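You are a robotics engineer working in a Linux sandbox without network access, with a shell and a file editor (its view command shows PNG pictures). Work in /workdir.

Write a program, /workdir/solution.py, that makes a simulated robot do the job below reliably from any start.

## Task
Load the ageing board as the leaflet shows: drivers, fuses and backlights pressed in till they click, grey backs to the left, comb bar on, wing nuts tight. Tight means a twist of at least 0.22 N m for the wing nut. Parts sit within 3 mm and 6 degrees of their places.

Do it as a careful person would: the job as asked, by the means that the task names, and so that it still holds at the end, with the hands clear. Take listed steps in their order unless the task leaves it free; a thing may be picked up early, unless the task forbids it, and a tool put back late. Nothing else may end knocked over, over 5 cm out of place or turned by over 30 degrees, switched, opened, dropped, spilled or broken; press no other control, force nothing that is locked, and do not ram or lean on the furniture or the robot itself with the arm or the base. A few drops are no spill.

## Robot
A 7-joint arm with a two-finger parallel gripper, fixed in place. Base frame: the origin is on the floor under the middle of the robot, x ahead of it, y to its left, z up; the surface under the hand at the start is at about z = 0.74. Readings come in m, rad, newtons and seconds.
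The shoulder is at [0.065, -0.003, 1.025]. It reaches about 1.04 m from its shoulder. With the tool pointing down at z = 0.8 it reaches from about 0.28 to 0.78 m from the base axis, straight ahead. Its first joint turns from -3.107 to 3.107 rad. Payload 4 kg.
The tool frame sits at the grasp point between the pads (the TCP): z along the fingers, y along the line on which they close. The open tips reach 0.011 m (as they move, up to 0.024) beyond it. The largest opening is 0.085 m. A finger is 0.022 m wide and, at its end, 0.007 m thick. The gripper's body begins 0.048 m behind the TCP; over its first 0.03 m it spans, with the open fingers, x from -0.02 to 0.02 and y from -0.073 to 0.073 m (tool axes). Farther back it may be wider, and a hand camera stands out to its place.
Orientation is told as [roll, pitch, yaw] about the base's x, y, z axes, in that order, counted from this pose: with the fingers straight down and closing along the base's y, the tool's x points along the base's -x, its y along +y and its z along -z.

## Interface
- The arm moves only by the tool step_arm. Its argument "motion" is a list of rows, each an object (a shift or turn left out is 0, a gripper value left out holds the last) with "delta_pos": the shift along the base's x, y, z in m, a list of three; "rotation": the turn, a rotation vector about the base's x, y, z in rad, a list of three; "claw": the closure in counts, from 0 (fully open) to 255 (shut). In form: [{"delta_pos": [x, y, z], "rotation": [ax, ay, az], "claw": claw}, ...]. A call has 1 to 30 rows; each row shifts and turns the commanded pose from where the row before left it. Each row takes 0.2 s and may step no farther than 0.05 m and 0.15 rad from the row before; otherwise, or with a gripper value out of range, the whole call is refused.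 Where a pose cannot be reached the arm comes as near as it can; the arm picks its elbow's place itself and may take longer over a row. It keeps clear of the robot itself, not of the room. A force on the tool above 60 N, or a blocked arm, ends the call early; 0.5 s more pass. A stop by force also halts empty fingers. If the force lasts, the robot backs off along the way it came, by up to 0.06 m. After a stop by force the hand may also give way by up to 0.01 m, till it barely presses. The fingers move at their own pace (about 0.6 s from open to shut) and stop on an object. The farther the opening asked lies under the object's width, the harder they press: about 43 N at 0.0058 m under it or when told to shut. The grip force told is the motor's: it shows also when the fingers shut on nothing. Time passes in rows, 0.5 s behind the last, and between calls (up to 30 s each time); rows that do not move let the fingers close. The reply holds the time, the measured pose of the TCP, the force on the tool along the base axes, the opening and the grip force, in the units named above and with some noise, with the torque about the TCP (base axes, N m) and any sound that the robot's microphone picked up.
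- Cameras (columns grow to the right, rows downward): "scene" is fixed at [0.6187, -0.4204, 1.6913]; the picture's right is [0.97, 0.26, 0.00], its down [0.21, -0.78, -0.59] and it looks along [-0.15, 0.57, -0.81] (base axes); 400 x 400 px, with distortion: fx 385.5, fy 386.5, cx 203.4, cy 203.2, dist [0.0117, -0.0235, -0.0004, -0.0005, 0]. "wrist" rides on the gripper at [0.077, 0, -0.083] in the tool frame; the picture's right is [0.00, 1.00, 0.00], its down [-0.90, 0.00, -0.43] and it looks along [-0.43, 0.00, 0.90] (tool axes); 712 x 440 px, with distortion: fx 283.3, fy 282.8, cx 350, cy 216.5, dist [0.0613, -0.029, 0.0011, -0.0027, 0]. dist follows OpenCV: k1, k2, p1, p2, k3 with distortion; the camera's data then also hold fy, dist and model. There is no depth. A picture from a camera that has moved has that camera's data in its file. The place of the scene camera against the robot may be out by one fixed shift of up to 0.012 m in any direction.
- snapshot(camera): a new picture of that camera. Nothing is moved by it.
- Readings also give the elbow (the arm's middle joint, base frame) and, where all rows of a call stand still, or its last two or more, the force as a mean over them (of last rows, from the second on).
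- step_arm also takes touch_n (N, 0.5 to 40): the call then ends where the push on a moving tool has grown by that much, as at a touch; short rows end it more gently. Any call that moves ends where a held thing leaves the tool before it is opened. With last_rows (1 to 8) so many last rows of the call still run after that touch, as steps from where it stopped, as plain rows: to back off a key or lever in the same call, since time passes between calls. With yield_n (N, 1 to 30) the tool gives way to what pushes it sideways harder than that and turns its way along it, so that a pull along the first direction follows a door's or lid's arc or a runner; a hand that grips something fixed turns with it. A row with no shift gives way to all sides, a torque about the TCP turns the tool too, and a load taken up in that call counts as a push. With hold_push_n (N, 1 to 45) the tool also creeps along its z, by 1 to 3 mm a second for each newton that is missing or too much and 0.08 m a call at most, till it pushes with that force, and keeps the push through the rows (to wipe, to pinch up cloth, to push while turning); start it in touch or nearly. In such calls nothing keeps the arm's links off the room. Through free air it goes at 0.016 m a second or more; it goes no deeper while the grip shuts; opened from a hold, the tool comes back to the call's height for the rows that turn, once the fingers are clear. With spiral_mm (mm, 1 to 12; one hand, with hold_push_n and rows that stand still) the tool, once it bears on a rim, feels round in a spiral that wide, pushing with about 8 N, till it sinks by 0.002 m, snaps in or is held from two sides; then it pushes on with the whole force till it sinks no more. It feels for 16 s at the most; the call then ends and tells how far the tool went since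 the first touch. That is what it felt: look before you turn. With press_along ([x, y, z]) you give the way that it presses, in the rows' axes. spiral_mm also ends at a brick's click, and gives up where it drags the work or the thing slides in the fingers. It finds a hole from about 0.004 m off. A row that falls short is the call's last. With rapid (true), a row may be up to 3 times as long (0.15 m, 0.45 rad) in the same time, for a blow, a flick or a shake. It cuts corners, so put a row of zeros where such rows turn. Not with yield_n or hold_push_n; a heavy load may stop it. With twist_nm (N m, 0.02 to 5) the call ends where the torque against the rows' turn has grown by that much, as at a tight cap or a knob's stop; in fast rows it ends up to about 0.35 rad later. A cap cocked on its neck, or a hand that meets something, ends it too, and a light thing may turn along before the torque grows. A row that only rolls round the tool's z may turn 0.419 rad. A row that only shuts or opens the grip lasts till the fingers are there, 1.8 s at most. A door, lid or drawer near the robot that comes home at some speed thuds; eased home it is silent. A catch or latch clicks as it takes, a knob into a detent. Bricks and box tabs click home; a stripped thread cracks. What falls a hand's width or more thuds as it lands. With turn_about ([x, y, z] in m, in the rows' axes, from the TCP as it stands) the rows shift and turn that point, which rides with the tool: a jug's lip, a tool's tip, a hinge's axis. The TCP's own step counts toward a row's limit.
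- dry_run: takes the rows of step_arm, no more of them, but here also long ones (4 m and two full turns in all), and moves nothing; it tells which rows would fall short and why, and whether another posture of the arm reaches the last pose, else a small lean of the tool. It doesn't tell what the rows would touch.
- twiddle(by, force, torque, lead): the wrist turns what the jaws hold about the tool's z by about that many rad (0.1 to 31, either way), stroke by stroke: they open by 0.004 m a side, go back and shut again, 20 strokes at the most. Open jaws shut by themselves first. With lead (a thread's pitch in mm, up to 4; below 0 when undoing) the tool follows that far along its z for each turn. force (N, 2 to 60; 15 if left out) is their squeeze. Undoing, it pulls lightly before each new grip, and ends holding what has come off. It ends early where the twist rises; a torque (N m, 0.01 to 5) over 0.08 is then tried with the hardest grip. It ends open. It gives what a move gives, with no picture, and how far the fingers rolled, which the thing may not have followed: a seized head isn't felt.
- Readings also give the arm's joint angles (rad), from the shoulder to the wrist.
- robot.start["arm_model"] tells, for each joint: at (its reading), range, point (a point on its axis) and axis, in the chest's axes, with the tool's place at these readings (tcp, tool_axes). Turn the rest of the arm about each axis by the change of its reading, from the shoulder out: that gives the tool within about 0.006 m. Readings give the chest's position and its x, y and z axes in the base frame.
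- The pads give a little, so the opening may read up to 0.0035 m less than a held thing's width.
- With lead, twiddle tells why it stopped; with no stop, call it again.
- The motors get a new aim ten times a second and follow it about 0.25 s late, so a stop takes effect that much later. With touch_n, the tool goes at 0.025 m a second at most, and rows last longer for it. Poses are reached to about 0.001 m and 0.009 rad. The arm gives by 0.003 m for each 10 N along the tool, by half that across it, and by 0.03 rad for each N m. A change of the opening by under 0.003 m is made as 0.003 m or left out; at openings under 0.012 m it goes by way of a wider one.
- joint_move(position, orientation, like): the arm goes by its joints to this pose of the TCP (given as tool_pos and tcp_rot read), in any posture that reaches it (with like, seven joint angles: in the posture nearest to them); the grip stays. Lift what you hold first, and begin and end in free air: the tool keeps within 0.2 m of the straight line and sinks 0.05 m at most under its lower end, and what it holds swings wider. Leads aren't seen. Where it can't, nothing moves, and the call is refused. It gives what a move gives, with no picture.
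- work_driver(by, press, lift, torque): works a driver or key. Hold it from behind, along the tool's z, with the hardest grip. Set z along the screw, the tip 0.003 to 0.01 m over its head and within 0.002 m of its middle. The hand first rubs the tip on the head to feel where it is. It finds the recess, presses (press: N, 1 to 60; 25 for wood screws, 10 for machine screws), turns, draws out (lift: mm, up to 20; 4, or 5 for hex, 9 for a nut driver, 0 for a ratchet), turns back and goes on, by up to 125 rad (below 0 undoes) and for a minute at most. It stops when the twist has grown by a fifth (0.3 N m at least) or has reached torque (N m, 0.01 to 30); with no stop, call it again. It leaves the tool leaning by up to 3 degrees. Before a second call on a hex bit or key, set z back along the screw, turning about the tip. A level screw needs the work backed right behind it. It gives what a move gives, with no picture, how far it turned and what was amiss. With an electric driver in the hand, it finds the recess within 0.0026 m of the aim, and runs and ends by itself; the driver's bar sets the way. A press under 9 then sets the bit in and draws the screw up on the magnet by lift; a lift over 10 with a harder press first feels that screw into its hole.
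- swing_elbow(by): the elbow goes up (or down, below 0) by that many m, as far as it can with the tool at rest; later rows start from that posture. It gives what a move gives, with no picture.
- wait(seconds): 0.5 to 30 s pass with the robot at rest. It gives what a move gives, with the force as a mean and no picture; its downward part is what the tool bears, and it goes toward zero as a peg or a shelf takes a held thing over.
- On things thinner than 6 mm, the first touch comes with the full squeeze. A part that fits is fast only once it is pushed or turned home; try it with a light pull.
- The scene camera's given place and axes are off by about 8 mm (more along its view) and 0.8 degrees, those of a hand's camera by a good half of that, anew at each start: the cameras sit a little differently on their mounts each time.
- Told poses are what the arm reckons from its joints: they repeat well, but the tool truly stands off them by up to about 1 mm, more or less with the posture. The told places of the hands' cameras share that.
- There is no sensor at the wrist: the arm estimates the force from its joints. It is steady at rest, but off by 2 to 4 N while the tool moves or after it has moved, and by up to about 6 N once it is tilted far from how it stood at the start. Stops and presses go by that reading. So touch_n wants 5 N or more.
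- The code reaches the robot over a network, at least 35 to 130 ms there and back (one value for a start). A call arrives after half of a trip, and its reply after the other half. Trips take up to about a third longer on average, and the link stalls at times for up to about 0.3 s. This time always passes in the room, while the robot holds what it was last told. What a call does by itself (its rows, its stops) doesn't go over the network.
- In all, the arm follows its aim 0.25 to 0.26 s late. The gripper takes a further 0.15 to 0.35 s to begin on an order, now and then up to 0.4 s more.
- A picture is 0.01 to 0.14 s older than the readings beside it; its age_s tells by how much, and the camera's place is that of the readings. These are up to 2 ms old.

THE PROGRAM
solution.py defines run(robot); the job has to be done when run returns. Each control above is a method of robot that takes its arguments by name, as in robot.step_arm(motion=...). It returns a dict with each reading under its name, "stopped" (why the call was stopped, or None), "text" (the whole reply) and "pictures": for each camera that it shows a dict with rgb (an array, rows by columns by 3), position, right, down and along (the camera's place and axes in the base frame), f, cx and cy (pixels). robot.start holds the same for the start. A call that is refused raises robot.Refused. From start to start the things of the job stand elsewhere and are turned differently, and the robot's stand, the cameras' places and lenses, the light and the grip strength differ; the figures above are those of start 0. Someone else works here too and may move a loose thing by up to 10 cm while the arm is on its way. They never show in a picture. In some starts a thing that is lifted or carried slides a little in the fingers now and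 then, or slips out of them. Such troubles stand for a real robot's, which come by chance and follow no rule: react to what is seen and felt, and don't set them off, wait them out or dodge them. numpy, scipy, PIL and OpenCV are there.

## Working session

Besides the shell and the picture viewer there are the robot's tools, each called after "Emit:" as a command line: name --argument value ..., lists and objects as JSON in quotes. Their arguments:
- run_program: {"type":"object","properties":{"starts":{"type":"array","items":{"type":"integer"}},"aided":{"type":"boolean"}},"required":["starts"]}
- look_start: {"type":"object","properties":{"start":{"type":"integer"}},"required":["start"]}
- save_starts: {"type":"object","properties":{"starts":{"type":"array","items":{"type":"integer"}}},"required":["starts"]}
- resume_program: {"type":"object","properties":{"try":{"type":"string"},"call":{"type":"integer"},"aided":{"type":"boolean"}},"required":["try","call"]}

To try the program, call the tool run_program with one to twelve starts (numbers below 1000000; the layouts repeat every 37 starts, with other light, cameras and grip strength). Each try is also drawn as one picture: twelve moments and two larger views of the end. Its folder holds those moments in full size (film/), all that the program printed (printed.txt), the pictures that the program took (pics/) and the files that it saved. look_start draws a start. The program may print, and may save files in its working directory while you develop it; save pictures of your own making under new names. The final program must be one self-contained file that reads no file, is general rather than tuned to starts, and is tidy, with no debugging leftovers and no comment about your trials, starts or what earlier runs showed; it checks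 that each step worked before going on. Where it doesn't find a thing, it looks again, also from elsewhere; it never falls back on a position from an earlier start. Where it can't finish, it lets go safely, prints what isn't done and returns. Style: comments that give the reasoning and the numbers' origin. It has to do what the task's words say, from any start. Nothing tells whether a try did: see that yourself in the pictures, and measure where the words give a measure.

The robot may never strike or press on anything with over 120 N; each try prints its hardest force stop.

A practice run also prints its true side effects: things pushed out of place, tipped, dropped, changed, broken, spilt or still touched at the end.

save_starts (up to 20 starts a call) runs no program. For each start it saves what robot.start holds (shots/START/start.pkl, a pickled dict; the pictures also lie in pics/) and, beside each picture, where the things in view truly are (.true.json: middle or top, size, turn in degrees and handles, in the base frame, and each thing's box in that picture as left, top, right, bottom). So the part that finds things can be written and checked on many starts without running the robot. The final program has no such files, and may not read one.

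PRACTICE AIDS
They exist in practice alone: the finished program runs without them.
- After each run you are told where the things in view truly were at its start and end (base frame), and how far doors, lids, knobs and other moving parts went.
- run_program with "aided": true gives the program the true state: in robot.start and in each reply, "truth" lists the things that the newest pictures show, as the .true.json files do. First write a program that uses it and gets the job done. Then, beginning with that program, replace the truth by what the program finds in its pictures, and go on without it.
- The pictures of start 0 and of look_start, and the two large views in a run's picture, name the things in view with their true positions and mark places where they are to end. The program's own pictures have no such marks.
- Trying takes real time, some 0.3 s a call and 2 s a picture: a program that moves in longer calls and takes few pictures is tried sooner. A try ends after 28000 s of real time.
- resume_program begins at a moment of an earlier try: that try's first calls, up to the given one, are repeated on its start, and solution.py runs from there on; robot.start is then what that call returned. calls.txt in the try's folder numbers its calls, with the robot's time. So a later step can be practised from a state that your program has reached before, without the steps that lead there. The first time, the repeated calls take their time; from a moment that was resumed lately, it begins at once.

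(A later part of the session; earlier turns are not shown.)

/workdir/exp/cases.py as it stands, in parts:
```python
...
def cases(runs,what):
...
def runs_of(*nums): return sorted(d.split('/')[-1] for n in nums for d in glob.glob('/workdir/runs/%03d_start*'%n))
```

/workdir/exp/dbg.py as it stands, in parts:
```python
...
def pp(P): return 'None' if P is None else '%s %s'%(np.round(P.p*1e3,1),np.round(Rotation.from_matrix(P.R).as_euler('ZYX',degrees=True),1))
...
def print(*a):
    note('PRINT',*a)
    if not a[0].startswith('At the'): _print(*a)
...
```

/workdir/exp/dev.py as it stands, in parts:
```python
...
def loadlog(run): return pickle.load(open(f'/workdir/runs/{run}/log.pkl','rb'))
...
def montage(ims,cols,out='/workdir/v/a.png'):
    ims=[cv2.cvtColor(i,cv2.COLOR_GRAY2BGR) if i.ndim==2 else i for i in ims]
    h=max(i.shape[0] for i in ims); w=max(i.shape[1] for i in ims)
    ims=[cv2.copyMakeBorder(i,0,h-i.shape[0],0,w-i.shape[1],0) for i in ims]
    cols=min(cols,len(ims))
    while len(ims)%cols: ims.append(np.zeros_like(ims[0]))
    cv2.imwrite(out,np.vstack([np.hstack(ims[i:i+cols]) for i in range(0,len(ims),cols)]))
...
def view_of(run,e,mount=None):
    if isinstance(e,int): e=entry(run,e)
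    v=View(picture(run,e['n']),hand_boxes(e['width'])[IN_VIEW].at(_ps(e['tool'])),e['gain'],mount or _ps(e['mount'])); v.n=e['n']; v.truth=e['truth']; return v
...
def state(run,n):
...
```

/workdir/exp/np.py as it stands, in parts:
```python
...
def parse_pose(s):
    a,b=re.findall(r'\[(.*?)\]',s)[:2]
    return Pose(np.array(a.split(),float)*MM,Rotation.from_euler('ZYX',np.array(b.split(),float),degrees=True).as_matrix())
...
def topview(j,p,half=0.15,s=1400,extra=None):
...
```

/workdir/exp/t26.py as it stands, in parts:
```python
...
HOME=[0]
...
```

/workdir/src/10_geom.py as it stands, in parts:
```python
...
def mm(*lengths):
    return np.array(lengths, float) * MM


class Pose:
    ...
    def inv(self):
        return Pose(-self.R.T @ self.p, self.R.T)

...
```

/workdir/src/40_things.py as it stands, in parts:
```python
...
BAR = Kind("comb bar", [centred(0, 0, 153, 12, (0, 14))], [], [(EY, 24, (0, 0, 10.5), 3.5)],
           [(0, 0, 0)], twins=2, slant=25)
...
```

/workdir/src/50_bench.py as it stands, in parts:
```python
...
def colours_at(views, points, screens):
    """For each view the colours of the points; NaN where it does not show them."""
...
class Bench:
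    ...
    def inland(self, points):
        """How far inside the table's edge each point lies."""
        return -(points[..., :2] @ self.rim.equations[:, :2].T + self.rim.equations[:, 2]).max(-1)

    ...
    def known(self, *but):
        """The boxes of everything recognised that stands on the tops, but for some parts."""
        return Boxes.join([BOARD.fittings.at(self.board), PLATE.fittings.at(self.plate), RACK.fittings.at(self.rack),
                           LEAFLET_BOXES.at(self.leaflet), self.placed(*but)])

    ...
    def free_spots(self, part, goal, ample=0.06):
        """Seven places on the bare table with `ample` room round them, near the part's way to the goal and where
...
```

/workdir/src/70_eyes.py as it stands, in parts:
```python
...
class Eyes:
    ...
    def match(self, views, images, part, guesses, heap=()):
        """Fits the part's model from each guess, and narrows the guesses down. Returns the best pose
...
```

```bash
cd /workdir && cp -r src old/src_044 && cat > exp/t60.py <<'EOF'
quiet=1
exec(open('/workdir/exp/t36.py').read())
ims=[]
for run,n,kind,col in cases(runs_of(44,40),'refit'):
    if kind is not BAR or (ims and last==run): continue
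    last=run
    j=state(run,n); b=j.bench; p=[p for p in b.parts if p.kind is BAR][0]
    sp=b.free_spots(p,p.middle)
    print(run,n,pp(b.board),[(s[:2]*1e3).round() for s in sp], 'bar inland %.0f'%(b.inland(p.middle)*1e3), pp(b.board.inv()@p.pose))
    HOME[0]=b.board
    ims.append(topview(j,p,0.7,330))
montage(ims[:12],4)
EOF
python exp/t60.py
```

```text
040_start163 515 [523.2 311.3 761. ] [-45.    0.   -0.1] [] bar inland 79 [  56.1 -161.1  -21.8] [-168.8    0.    -0.1]
040_start196 554 [452.8 311.6 761.3] [-45.    0.   -0.1] [] bar inland 108 [ -20.3 -131.5  -21.8] [175.4   0.   -0.1]
040_start197 687 [558.5 346.6 761.5] [-45.   -0.   -0.1] [] bar inland 85 [ -10.8 -154.5  -22.4] [162.2   0.1  -6.9]
040_start198 581 [523.1 311.5 761.8] [-45.  -0.  -0.] [] bar inland 86 [ -71.5 -153.9  -21.6] [10.3 -0.   0. ]
040_start200 728 [523.4 310.2 761.1] [-45.   -0.   -0.2] [] bar inland 79 [  56.3 -160.8  -22. ] [-168.8    0.    -0.2]
040_start201 664 [486.8 346.7 761.5] [-44.9   0.   -0.1] [] bar inland 80 [ -54.1 -159.7  -21.9] [168.3  -0.   -0.1]
040_start202 513 [523.5 310.6 761.2] [-45.   -0.   -0.1] [] bar inland 93 [ -29.8 -147.4  -21.7] [-166.2    0.    -0.1]
040_start203 594 [558.2 275.9 762.4] [-45.   -0.1  -0.1] [] bar inland 82 [ -44.  -158.2  -21.6] [-158.4   -0.1   -0.1]
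040_start204 591 [523.3 312.5 762.3] [-44.9  -0.1  -0. ] [] bar inland 76 [ -21.1 -164.   -21.5] [172.9  -0.1  -0. ]
040_start205 595 [453.7 311.  761.7] [-45.1  -0.    0. ] [] bar inland 70 [  27.5 -169.8  -21.4] [175.3  -0.    0. ]
040_start206 542 [488.  275.8 761. ] [-45.1   0.1  -0. ] [] bar inland 79 [ -72.9 -161.4  -21.7] [-166.6    0.1   -0. ]
044_start200 582 [523.4 310.2 761. ] [-45.   -0.   -0.2] [] bar inland 79 [  56.1 -161.1  -22. ] [-168.8   -0.    -0.2]
044_start207 1129 [ 490.3 -149.9  761.3] [-89.9  -0.1  -0.1] [] bar inland 105 [ -28.9 -135.2  -21.6] [175.2  -0.1  -0.1]
044_start208 549 [523.6 311.3 761.3] [-45.  -0.  -0.] [] bar inland 54 [ -56.9 -185.7  -21.5] [173.5  -0.   -0. ]
044_start226 541 [452.9 312.2 761.7] [-44.9  -0.1  -0. ] [] bar inland 34 [  78.7 -206.4  -21.6] [-178.6   -0.1   -0. ]
044_start227 532 [487.7 275.5 761.4] [-45.   -0.   -0.2] [] bar inland 69 [ -44.2 -170.9  -21.9] [174.1  -0.1  -0.1]
044_start233 617 [452.4 311.4 761.1] [-45.    0.   -0.1] [] bar inland 109 [ -20.4 -131.2  -21.7] [175.4   0.   -0.1]
044_start236 658 [488.3 417.3 761.3] [-45.    0.   -0.1] [] bar inland 57 [ -88.  -182.6  -21.8] [-169.1    0.    -0.1]
044_start238 578 [487.7 346.9 761.4] [-45.   0.  -0.] [] bar inland 80 [ -53.5 -159.9  -21.6] [168.4   0.   -0. ]
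044_start243 603 [488.2 275.5 761.3] [-45.   -0.   -0.1] [] bar inland 79 [ -73.2 -161.4  -21.7] [13.3  0.   0.1]
044_start244 582 [ 490.  -149.9  761. ] [-90.   0.  -0.] [] bar inland 105 [ -29.  -135.4  -21.6] [175.2   0.   -0. ]
044_start245 524 [523.4 311.3 761.3] [-45.    0.   -0.1] [] bar inland 54 [ -56.8 -185.7  -21.8] [173.5   0.   -0.1]
044_start272 745 [523.4 310.6 760.9] [-45.    0.1  -0.2] [] bar inland 86 [ -71.5 -153.9  -22. ] [-169.8    0.1   -0.1]
```

View /workdir/v/a.png

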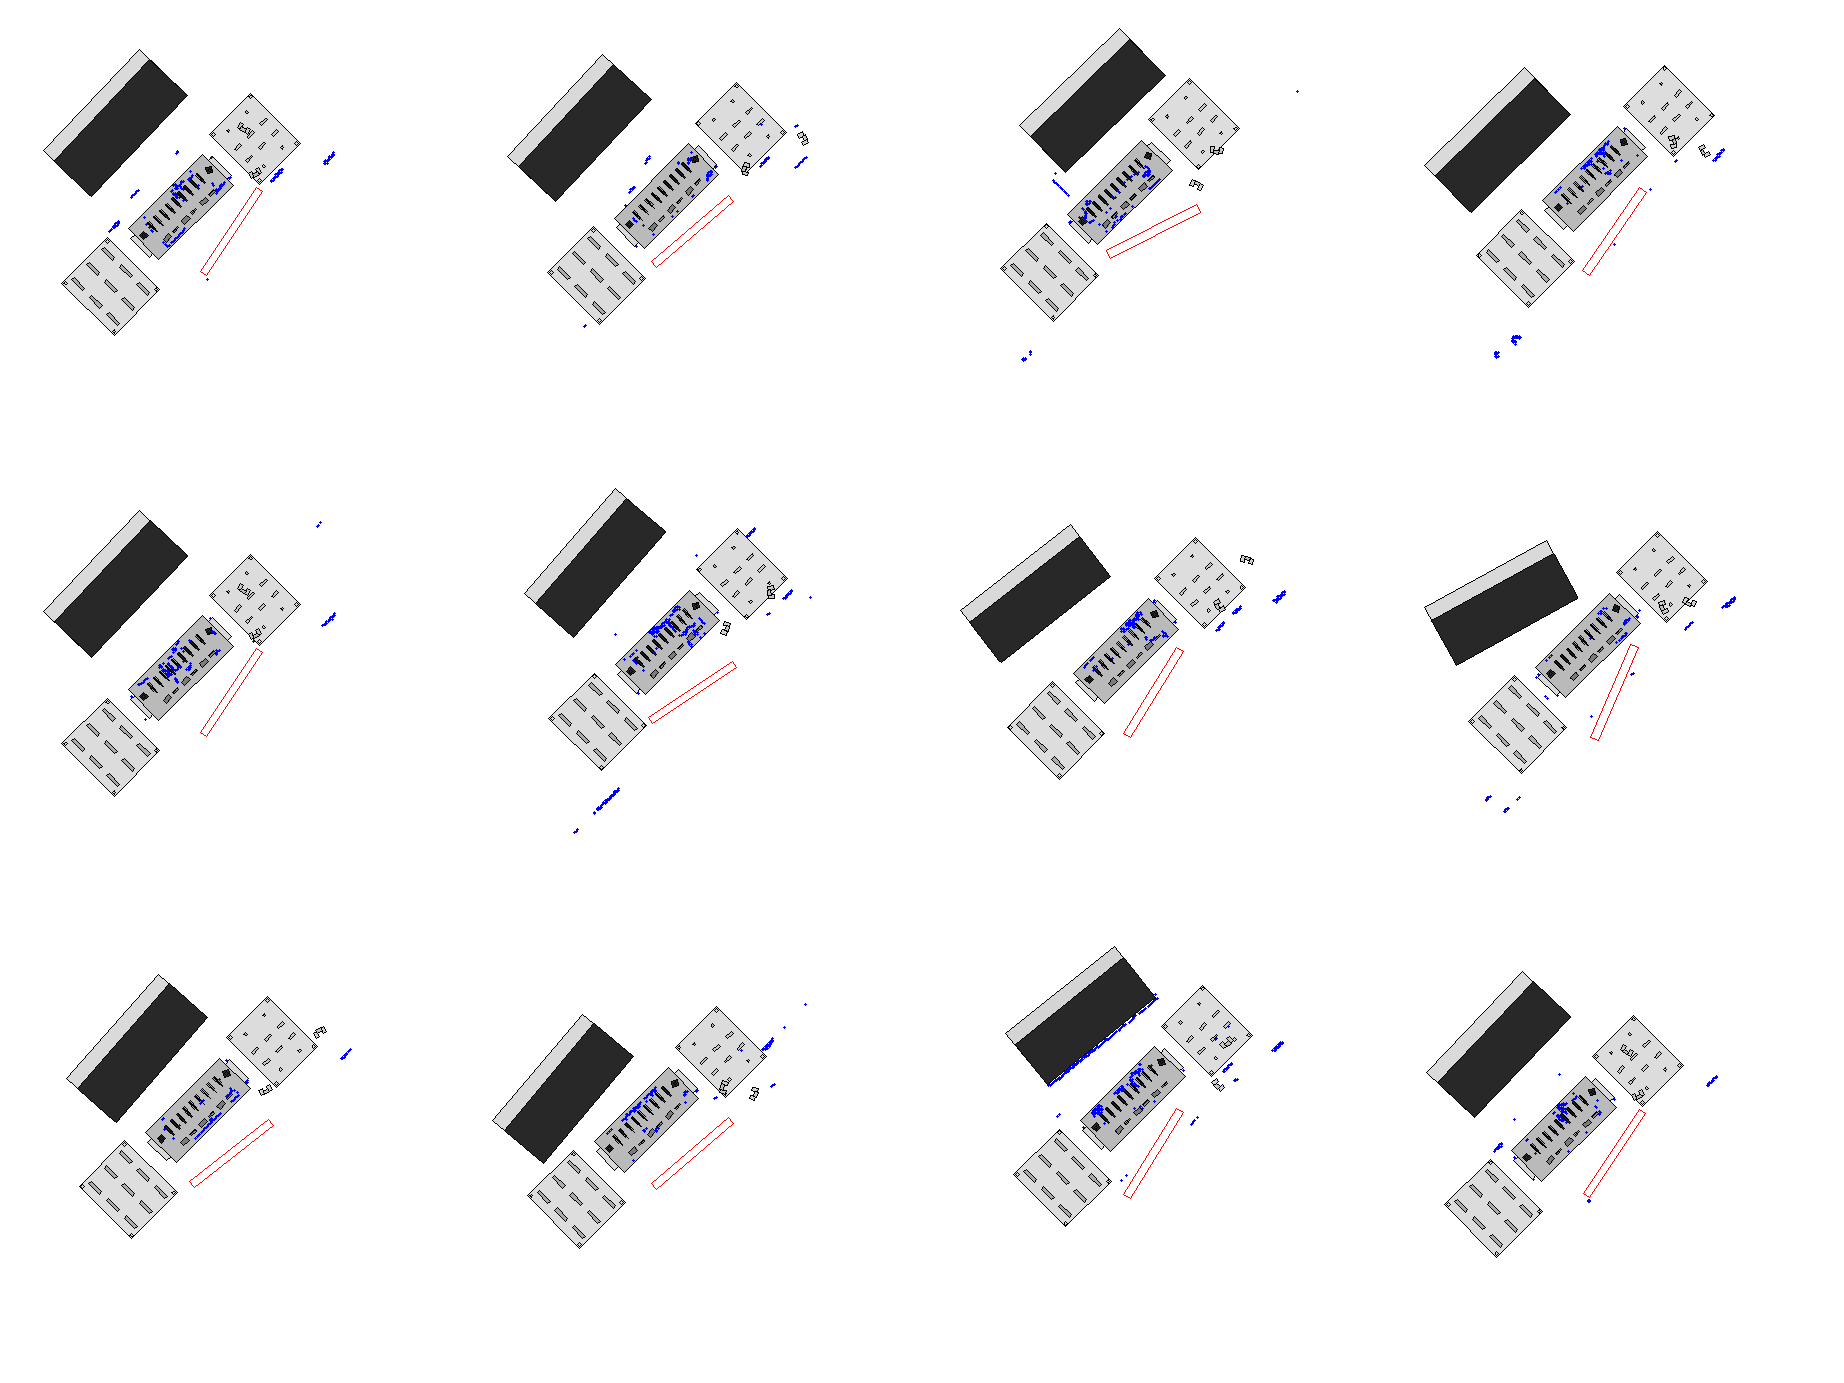

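```bash
cd /workdir && cat > exp/t61.py <<'EOF'
# groove signal on all examine views of the bar
quiet=1
exec(open('/workdir/exp/t36.py').read())
def ripple(views,pose,screens):
    xs=np.arange(-117,117)
    shades=colours_at(views,pose(mm(*[(x,0,14) for x in xs])),screens).sum(-1).reshape(len(views),9,26)
    out=[]
    for s in shades:
        s=s[~np.isnan(s).any(1)]
        out.append((len(s),round(float(np.median(np.ptp(s,axis=1)/s.max(1))),2) if len(s) else None))
    return out
for run in runs_of(*map(int,sys.argv[1:])):
    k=None;c=0
    for l in open(f'/workdir/runs/{run}/log.txt'):
        m=re.match(r'    #(\d+) picture',l)
        if m: k=int(m[1])
        if l.startswith('  ENTER blue') and c<4:
            c+=1
            pose=parse_pose(l); j=state(run,k)
            ns=[e['n'] for e in loadlog(run) if e['n']<=k][-3:]
            try: vs=[view_of(run,n) for n in ns]
            except Exception as e: print(run,'no pics'); continue
            print(run,k,pp(pose),ripple(vs,pose,j.bench.known()))
EOF
python exp/t61.py 44 40 39; cat src/20_fit.py | sed -n 1,200p
```

```text
039_start163 53 [449.  157.9 739.5] [146.2   0.    0. ] [(8, 0.04), (9, 0.05), (8, 0.03)]
039_start185 55 [436.9  47.2 739.8] [125.   0.   0.] [(9, 0.03), (9, 0.04), (9, 0.02)]
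039_start186 58 [384.8 120.4 739.9] [131.6   0.    0. ] [(9, 0.03), (8, 0.04), (9, 0.03)]
039_start187 52 [ 326.7 -121.5  739.1] [92.4  0.   3.2] [(9, 0.02), (8, 0.05), (9, 0.02)]
039_start188 55 [363.7 145.7 739.9] [130.7   0.    0. ] [(9, 0.04), (8, 0.04), (9, 0.03)]
039_start189 58 [362.4 109.8 739.7] [136.4   0.    0. ] [(9, 0.03), (9, 0.04), (9, 0.02)]
039_start190 55 [335.  187.5 739.8] [129.2   0.    0. ] [(9, 0.03), (9, 0.03), (9, 0.03)]
039_start191 54 [343.2 -73.  739.7] [106.2   0.    0. ] [(9, 0.02), (8, 0.04), (9, 0.03)]
039_start192 57 [421.4 123.1 738.8] [139.7   0.    0. ] [(9, 0.03), (9, 0.04), (9, 0.03)]
039_start193 55 [358.7 200.2 739.9] [135.5   0.    0. ] [(9, 0.03), (8, 0.04), (9, 0.02)]
039_start194 56 [444.   93.7 739.8] [133.6   0.    0. ] [(9, 0.03), (8, 0.03), (9, 0.02)]
039_start195 no pics
039_start195 no pics
040_start163 53 [449.  157.7 739.5] [146.2   0.    0. ] [(8, 0.04), (9, 0.05), (8, 0.03)]
040_start196 56 [345.5 233.  739.8] [130.4   0.    0. ] [(9, 0.03), (9, 0.04), (9, 0.02)]
040_start197 51 [441.6 244.9 739.3] [117.2   0.1  -6.8] [(9, 0.04), (9, 0.04), (9, 0.02)]
040_start198 53 [363.8 253.2 740.3] [-34.7   0.    0. ] [(9, 0.04), (8, 0.05), (9, 0.03)]
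040_start200 55 [449.4 156.7 739.7] [146.1   0.    0. ] [(8, 0.05), (9, 0.05), (8, 0.04)]
040_start201 54 [335.7 271.6 740. ] [123.5   0.    0. ] [(9, 0.03), (9, 0.03), (9, 0.03)]
040_start202 53 [398.3 227.5 739.7] [148.8   0.    0. ] [(9, 0.02), (8, 0.04), (9, 0.02)]
040_start203 55 [415.3 195.  740.9] [156.6   0.    0. ] [(8, 0.02), (9, 0.02), (8, 0.02)]
040_start204 56 [392.5 211.3 740.8] [127.9   0.    0. ] [(9, 0.02), (9, 0.03), (9, 0.02)]
040_start205 54 [352.8 171.7 740.2] [130.1   0.    0. ] [(9, 0.03), (8, 0.03), (9, 0.02)]
040_start206 55 [322.2 213.5 739.5] [148.3   0.    0. ] [(9, 0.03), (8, 0.04), (9, 0.02)]
044_start200 55 [449.2 156.6 739.5] [146.2   0.    0. ] [(8, 0.04), (9, 0.05), (8, 0.04)]
044_start207 53 [ 355.  -121.2  739.8] [85.2  0.   0. ] [(9, 0.03), (8, 0.05), (9, 0.02)]
044_start208 54 [352.  220.3 739.8] [128.5   0.    0. ] [(9, 0.04), (9, 0.03), (9, 0.02)]
044_start226 56 [362.9 110.5 740.2] [136.5   0.    0. ] [(9, 0.02), (8, 0.04), (9, 0.01)]
044_start227 55 [335.6 185.7 739.9] [129.1   0.    0. ] [(9, 0.04), (9, 0.05), (9, 0.04)]
044_start233 58 [345.2 233.  739.6] [130.4   0.    0. ] [(9, 0.02), (9, 0.04), (9, 0.02)]
044_start236 51 [296.9 350.4 739.8] [145.9   0.    0. ] [(9, 0.03), (9, 0.04), (9, 0.03)]
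044_start236 675 [350.1 359.4 739.8] [142.2   0.    0. ] [(9, 0.4), (7, 0.41), (9, 0.47)]
044_start236 710 [501.6 430.9 848.6] [135.    0.   -1.1] [(9, 0.44), (9, 0.42), (9, 0.42)]
044_start236 743 [501.8 430.5 848.3] [135.    0.   -0.9] [(9, 0.43), (9, 0.41), (9, 0.44)]
044_start238 57 [336.7 271.9 739.9] [123.4   0.    0. ] [(9, 0.04), (9, 0.04), (9, 0.04)]
044_start243 56 [322.4 213.2 739.7] [-31.7   0.    0. ] [(9, 0.03), (8, 0.04), (9, 0.02)]
044_start244 59 [ 354.6 -120.9  739.5] [85.2  0.   0. ] [(9, 0.02), (8, 0.05), (9, 0.02)]
044_start245 61 [351.8 220.2 739.7] [128.5   0.    0. ] [(9, 0.04), (9, 0.05), (9, 0.04)]
044_start272 52 [363.9 252.4 739.4] [145.2   0.    0. ] [(9, 0.03), (8, 0.04), (9, 0.03)]
044_start272 759 [364.6 251.8 739.3] [145.6   0.    0. ] [(9, 0.03), (8, 0.04), (9, 0.03)]


# ---------------------------------------------------------------- pictures and model fitting

class View:
    """One picture, freed of lens distortion, with its camera and the hand's boxes at that time."""

    def __init__(self, picture, hand, gain, mount):
        self.f = np.array([picture["f"], picture.get("fy", picture["f"])], float)
        self.c = np.array([picture["cx"], picture["cy"]], float)
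        rgb = np.asarray(picture["rgb"], np.float32)[:, :, :3] * np.float32(gain)
        self.shape = rgb.shape[:2]
        K = np.array([[self.f[0], 0, self.c[0]], [0, self.f[1], self.c[1]], [0, 0, 1]])
        maps = cv2.initUndistortRectifyMap(K, np.array(picture.get("dist", np.zeros(5)), float), None, K,
                                           self.shape[::-1], cv2.CV_32FC1)
        self.rgb = cv2.GaussianBlur(cv2.remap(rgb, *maps, cv2.INTER_CUBIC, borderMode=cv2.BORDER_REPLICATE),
                                    (0, 0), 0.6)
        self.filled = cv2.remap(np.ones(self.shape, np.uint8), *maps, cv2.INTER_NEAREST)
        axes = np.column_stack([picture["right"], picture["down"], picture["along"]])
        self.told = Pose(picture["position"], Rotation.from_matrix(axes).as_matrix())
        self.pose, self.hand = self.told @ mount, hand

    def lens(self, points):
        """Pixels of points in the camera's frame."""
        return points[..., :2] / np.maximum(points[..., 2:], 1e-3) * self.f + self.c

    def pixels(self, points):
        return self.lens(self.pose.inv()(points))

    def sample(self, px, image, how=cv2.INTER_LINEAR):
        """The image's values at a table of pixels; 0 outside the picture."""
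        px = np.clip(px, -9, 9999).astype(np.float32)
        return cv2.remap(image, px[..., 0], px[..., 1], how)

    def sees(self, px):
        return self.sample(px[None], self.filled, cv2.INTER_NEAREST)[0] > 0

    def paint(self, image, solids, value, rim=0):
        """Fills the outline of each convex solid with `value`, and 2 px either side of it with `rim`."""
        for corners in solids:
            seen = self.pose.inv()(corners)
            front, back = seen[seen[:, 2] > 0.01], seen[seen[:, 2] <= 0.01]
            if len(front):
                cuts = [a + (b - a) * (a[2] - 0.01) / (a[2] - b[2]) for a in front for b in back]
                hull = cv2.convexHull(np.rint(self.lens(np.vstack([front, *cuts]))).astype(np.int32))
                cv2.fillConvexPoly(image, hull, value)
                cv2.polylines(image, [hull], True, rim, 4)


# What tells a solid from its surroundings: weights on red, green and blue whose sum is higher
# inside. ANY takes whatever change of colour is the strongest, LINE a thin bright line.
DARK, GREENER, REDDER = np.array([[-0.25, -0.5, -0.25], [-0.5, 1, -0.5], [1, -1, 0]])
PALER, LINE, ANY = np.array([[0.6, 0.2, 0.2], [0.4, 0.3, 0.3], [0, 0, 0]])


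class Model:
    """The edges of a thing, made from convex solids given as (corners, contrast)."""

    def __init__(self, solids):
        edges, self.planes = [], []
        for corners, contrast in solids:
            hull = ConvexHull(corners)
            normals = hull.equations[:, :3]
            # Shrunk a little, so that a solid does not hide its own edges.
            self.planes.append(np.unique(hull.equations.round(6), axis=0) + [0, 0, 0, 0.15 * MM])
            for face, k in np.ndindex(*hull.neighbors.shape):
                other = hull.neighbors[face, k]
                if face < other and normals[face] @ normals[other] < 0.999:
                    a, b = corners[np.delete(hull.simplices[face], k)]
                    if (b - a) @ np.cross(normals[face], normals[other]) < 0:
                        a, b = b, a         # anticlockwise round the first face
                    edges.append((a, b - a, normals[face], normals[other], contrast))
        self.start, self.run, self.first, self.second, self.contrast = map(np.array, zip(*edges))
        # Sharp edges between two faces in view show too, but with no known sign.
        self.crease = ((self.first * self.second).sum(1) < 0.3) & ~self.contrast.any(1)

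    def outline(self, view, pose, screens, spacing):
        """Points on the edges that the view shows, with their directions and contrasts; and how many
        there would be with nothing else in the way."""
        eye = pose.inv()(view.pose.p)
        first, second = (((eye - self.start) * normals).sum(1) > 0 for normals in (self.first, self.second))
        shown = np.nonzero((first != second) | (first & self.crease))[0]
        sight = self.start[shown] + self.run[shown] / 2 - eye
        lengths = np.linalg.norm(np.cross(self.run[shown], sight), axis=1) / (sight ** 2).sum(1) * view.f[0]
        ends = np.cumsum(lengths)
        at = np.arange(spacing / 2, lengths.sum(), spacing)
        k = np.searchsorted(ends, at)
        share, edge = 1 - (ends[k] - at) / lengths[k], shown[k]
        points = self.start[edge] + share[:, None] * self.run[edge]
        # Blur rounds a corner, so the last 1.5 px of a long edge are left out.
        keep = (np.minimum(share, 1 - share) * lengths[k] > 1.5) | (lengths[k] < 8)
        keep &= ~blocked(eye, points, self.planes)
        count = keep.sum()
        keep &= ~blocked(view.pose.p, pose(points), (view.hand + screens).planes())
        run = self.run[edge] * np.where(first[edge], 1, -1)[:, None]
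        return points[keep], run[keep], self.contrast[edge[keep]], count


def blocked(eye, points, solids):
    """Which points are hidden from the eye by convex solids, each given by its planes."""
    if not solids:
        return np.zeros(len(points), bool)
    planes, starts = np.vstack(solids), np.cumsum([0] + [len(s) for s in solids[:-1]])
    rate = (points - eye) @ planes[:, :3].T + 1e-12
    cut = -(planes[:, :3] @ eye + planes[:, 3]) / rate
    enters = np.maximum.reduceat(np.where(rate < 0, cut, -np.inf), starts, axis=1)
    leaves = np.minimum.reduceat(np.where(rate > 0, cut, np.inf), starts, axis=1)
    return ((enters < leaves) & (enters > 0) & (enters < 1)).any(1)


def find_edges(view, model, pose, screens, reach, spacing):
    """Looks up to `reach` px across the model's outline for the edge that belongs there.

    Returns the outline points where one was found, with their normals and the edges' pixels,
    and the numbers of outline points that are in view and that are hidden.
    """
    points, run, weights, count = model.outline(view, pose, screens, spacing)
    px = view.pixels(pose(points))
    along = view.pixels(pose(points + 1e-3 * run)) - px
    along /= np.linalg.norm(along, axis=1, keepdims=True) + 1e-12
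    normal = np.column_stack([-along[:, 1], along[:, 0]])
    ok = view.sees(px + (reach + 2) * normal) & view.sees(px - (reach + 2) * normal) if len(px) else []
    points, weights, px, along, normal = (a[ok] for a in (points, weights, px, along, normal))
    if not len(px):
        return (points, normal, px), (0, count)
    steps = np.arange(-reach - 2, reach + 2.01, 0.5)
    across = px[:, None] + steps[None, :, None] * normal[:, None]
    colour = np.mean([view.sample(across + s * along[:, None], view.rgb) for s in (-1, 0, 1)], axis=0)
    drop = (colour[:, 2:-6] + colour[:, 3:-5] - colour[:, 5:-3] - colour[:, 6:-2]) / 3
    ridge = colour[:, 4:-4] - (colour[:, 1:-7] + colour[:, 7:-1]) / 2
    score = np.einsum("nsc,nc->ns", np.where((weights == LINE).all(1)[:, None, None], ridge, drop), weights)
    score = np.where(weights.any(1)[:, None], score, np.linalg.norm(drop, axis=2) / np.sqrt(2))
    steps = steps[4:-4]
    peak = np.zeros_like(score)
    peak[:, 1:-1] = score[:, 1:-1] * ((score[:, 1:-1] >= score[:, :-2]) & (score[:, 1:-1] > score[:, 2:]))
    # Of several edges the nearer one wins, unless the other is much the stronger.
    best = np.clip(np.argmax(np.sqrt(np.maximum(peak, 0)) * (1 - 0.5 * (steps / reach) ** 2), axis=1),
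                   1, len(steps) - 2)
    n = np.arange(len(px))
    before, top, after = score[n, best - 1], score[n, best], score[n, best + 1]
    offset = steps[best] + 0.25 * np.clip((before - after) / np.minimum(before - 2 * top + after, -1e-6), -1, 1)
    ok = peak[n, best] > 4      # grey levels per px; the grain stays under 3
    return (points[ok], normal[ok], (px + offset[:, None] * normal)[ok]), (len(px), count - len(px))


def fit(views, model, place, sigma, reaches, screens=Boxes.around(), spacing=3.0, tolerance=1.0, wary=False):
    """Fits the numbers x of place(x, k), the model's pose for view k, to the pictures' edges.

    sigma is how far each number is expected to lie from 0; `screens` may hide the model.
    Returns x and the share of the visible outline that ends within `tolerance` px of an edge.
    If `wary`, hidden outline counts too, as half found, so that a pose gains nothing by hiding.
    """
    sigma = np.asarray(sigma, float)
    x, share = np.zeros(len(sigma)), 0.0
    for reach in reaches:
        found = [find_edges(v, model, place(x, k), screens, reach, spacing) for k, v in enumerate(views)]

        def misses(x):
            return np.concatenate([((views[k].pixels(place(x, k)(points)) - edge) * normal).sum(1)
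                                   for k, ((points, normal, edge), _) in enumerate(found)])

        miss = misses(x)
        if len(miss) < 8:
            return x, 0.0
        slope = np.column_stack([(misses(x + d) - miss) / 0.01 for d in np.diag(sigma * 0.01)])
        step = np.zeros(len(x))
        for scale in np.geomspace(reach / 2, max(reach / 8, 0.4), 6):
            # Cauchy weights drop edges that belong to something else. Neighbouring points
            # share their errors, so each counts as if good to 1 px only.
            weight = 1 / (1 + ((miss + slope @ step) / scale) ** 2)
            step = -np.linalg.solve(slope.T @ (slope * weight[:, None]) + np.eye(len(x)),
                                    slope.T @ (miss * weight) + x / sigma)
        x = x + step * sigma
        shown, hidden = np.sum([counts for _, counts in found], axis=0) * [1, wary]
        share = ((np.abs(miss + slope @ step) < tolerance).sum() + hidden / 2) / (shown + hidden)
    return x, share


def fit_pose(views, model, guess, shift, swing, reaches, pivot=np.zeros(3), axes=np.eye(3), **options):
    """Fits a model's pose. It is expected within `shift` (mm) of the guess along the given axes,
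    and within `swing` (degrees) about them, turning on the model's point `pivot`."""
    about = guess(pivot)

    def place(x, _=None):
        return guess.turned(axes @ x[3:], about).shifted(axes @ x[:3])

    x, share = fit(views, model, place, np.concatenate([mm(*shift), np.multiply(swing, DEG)]), reaches, **options)
    return place(x), share
```

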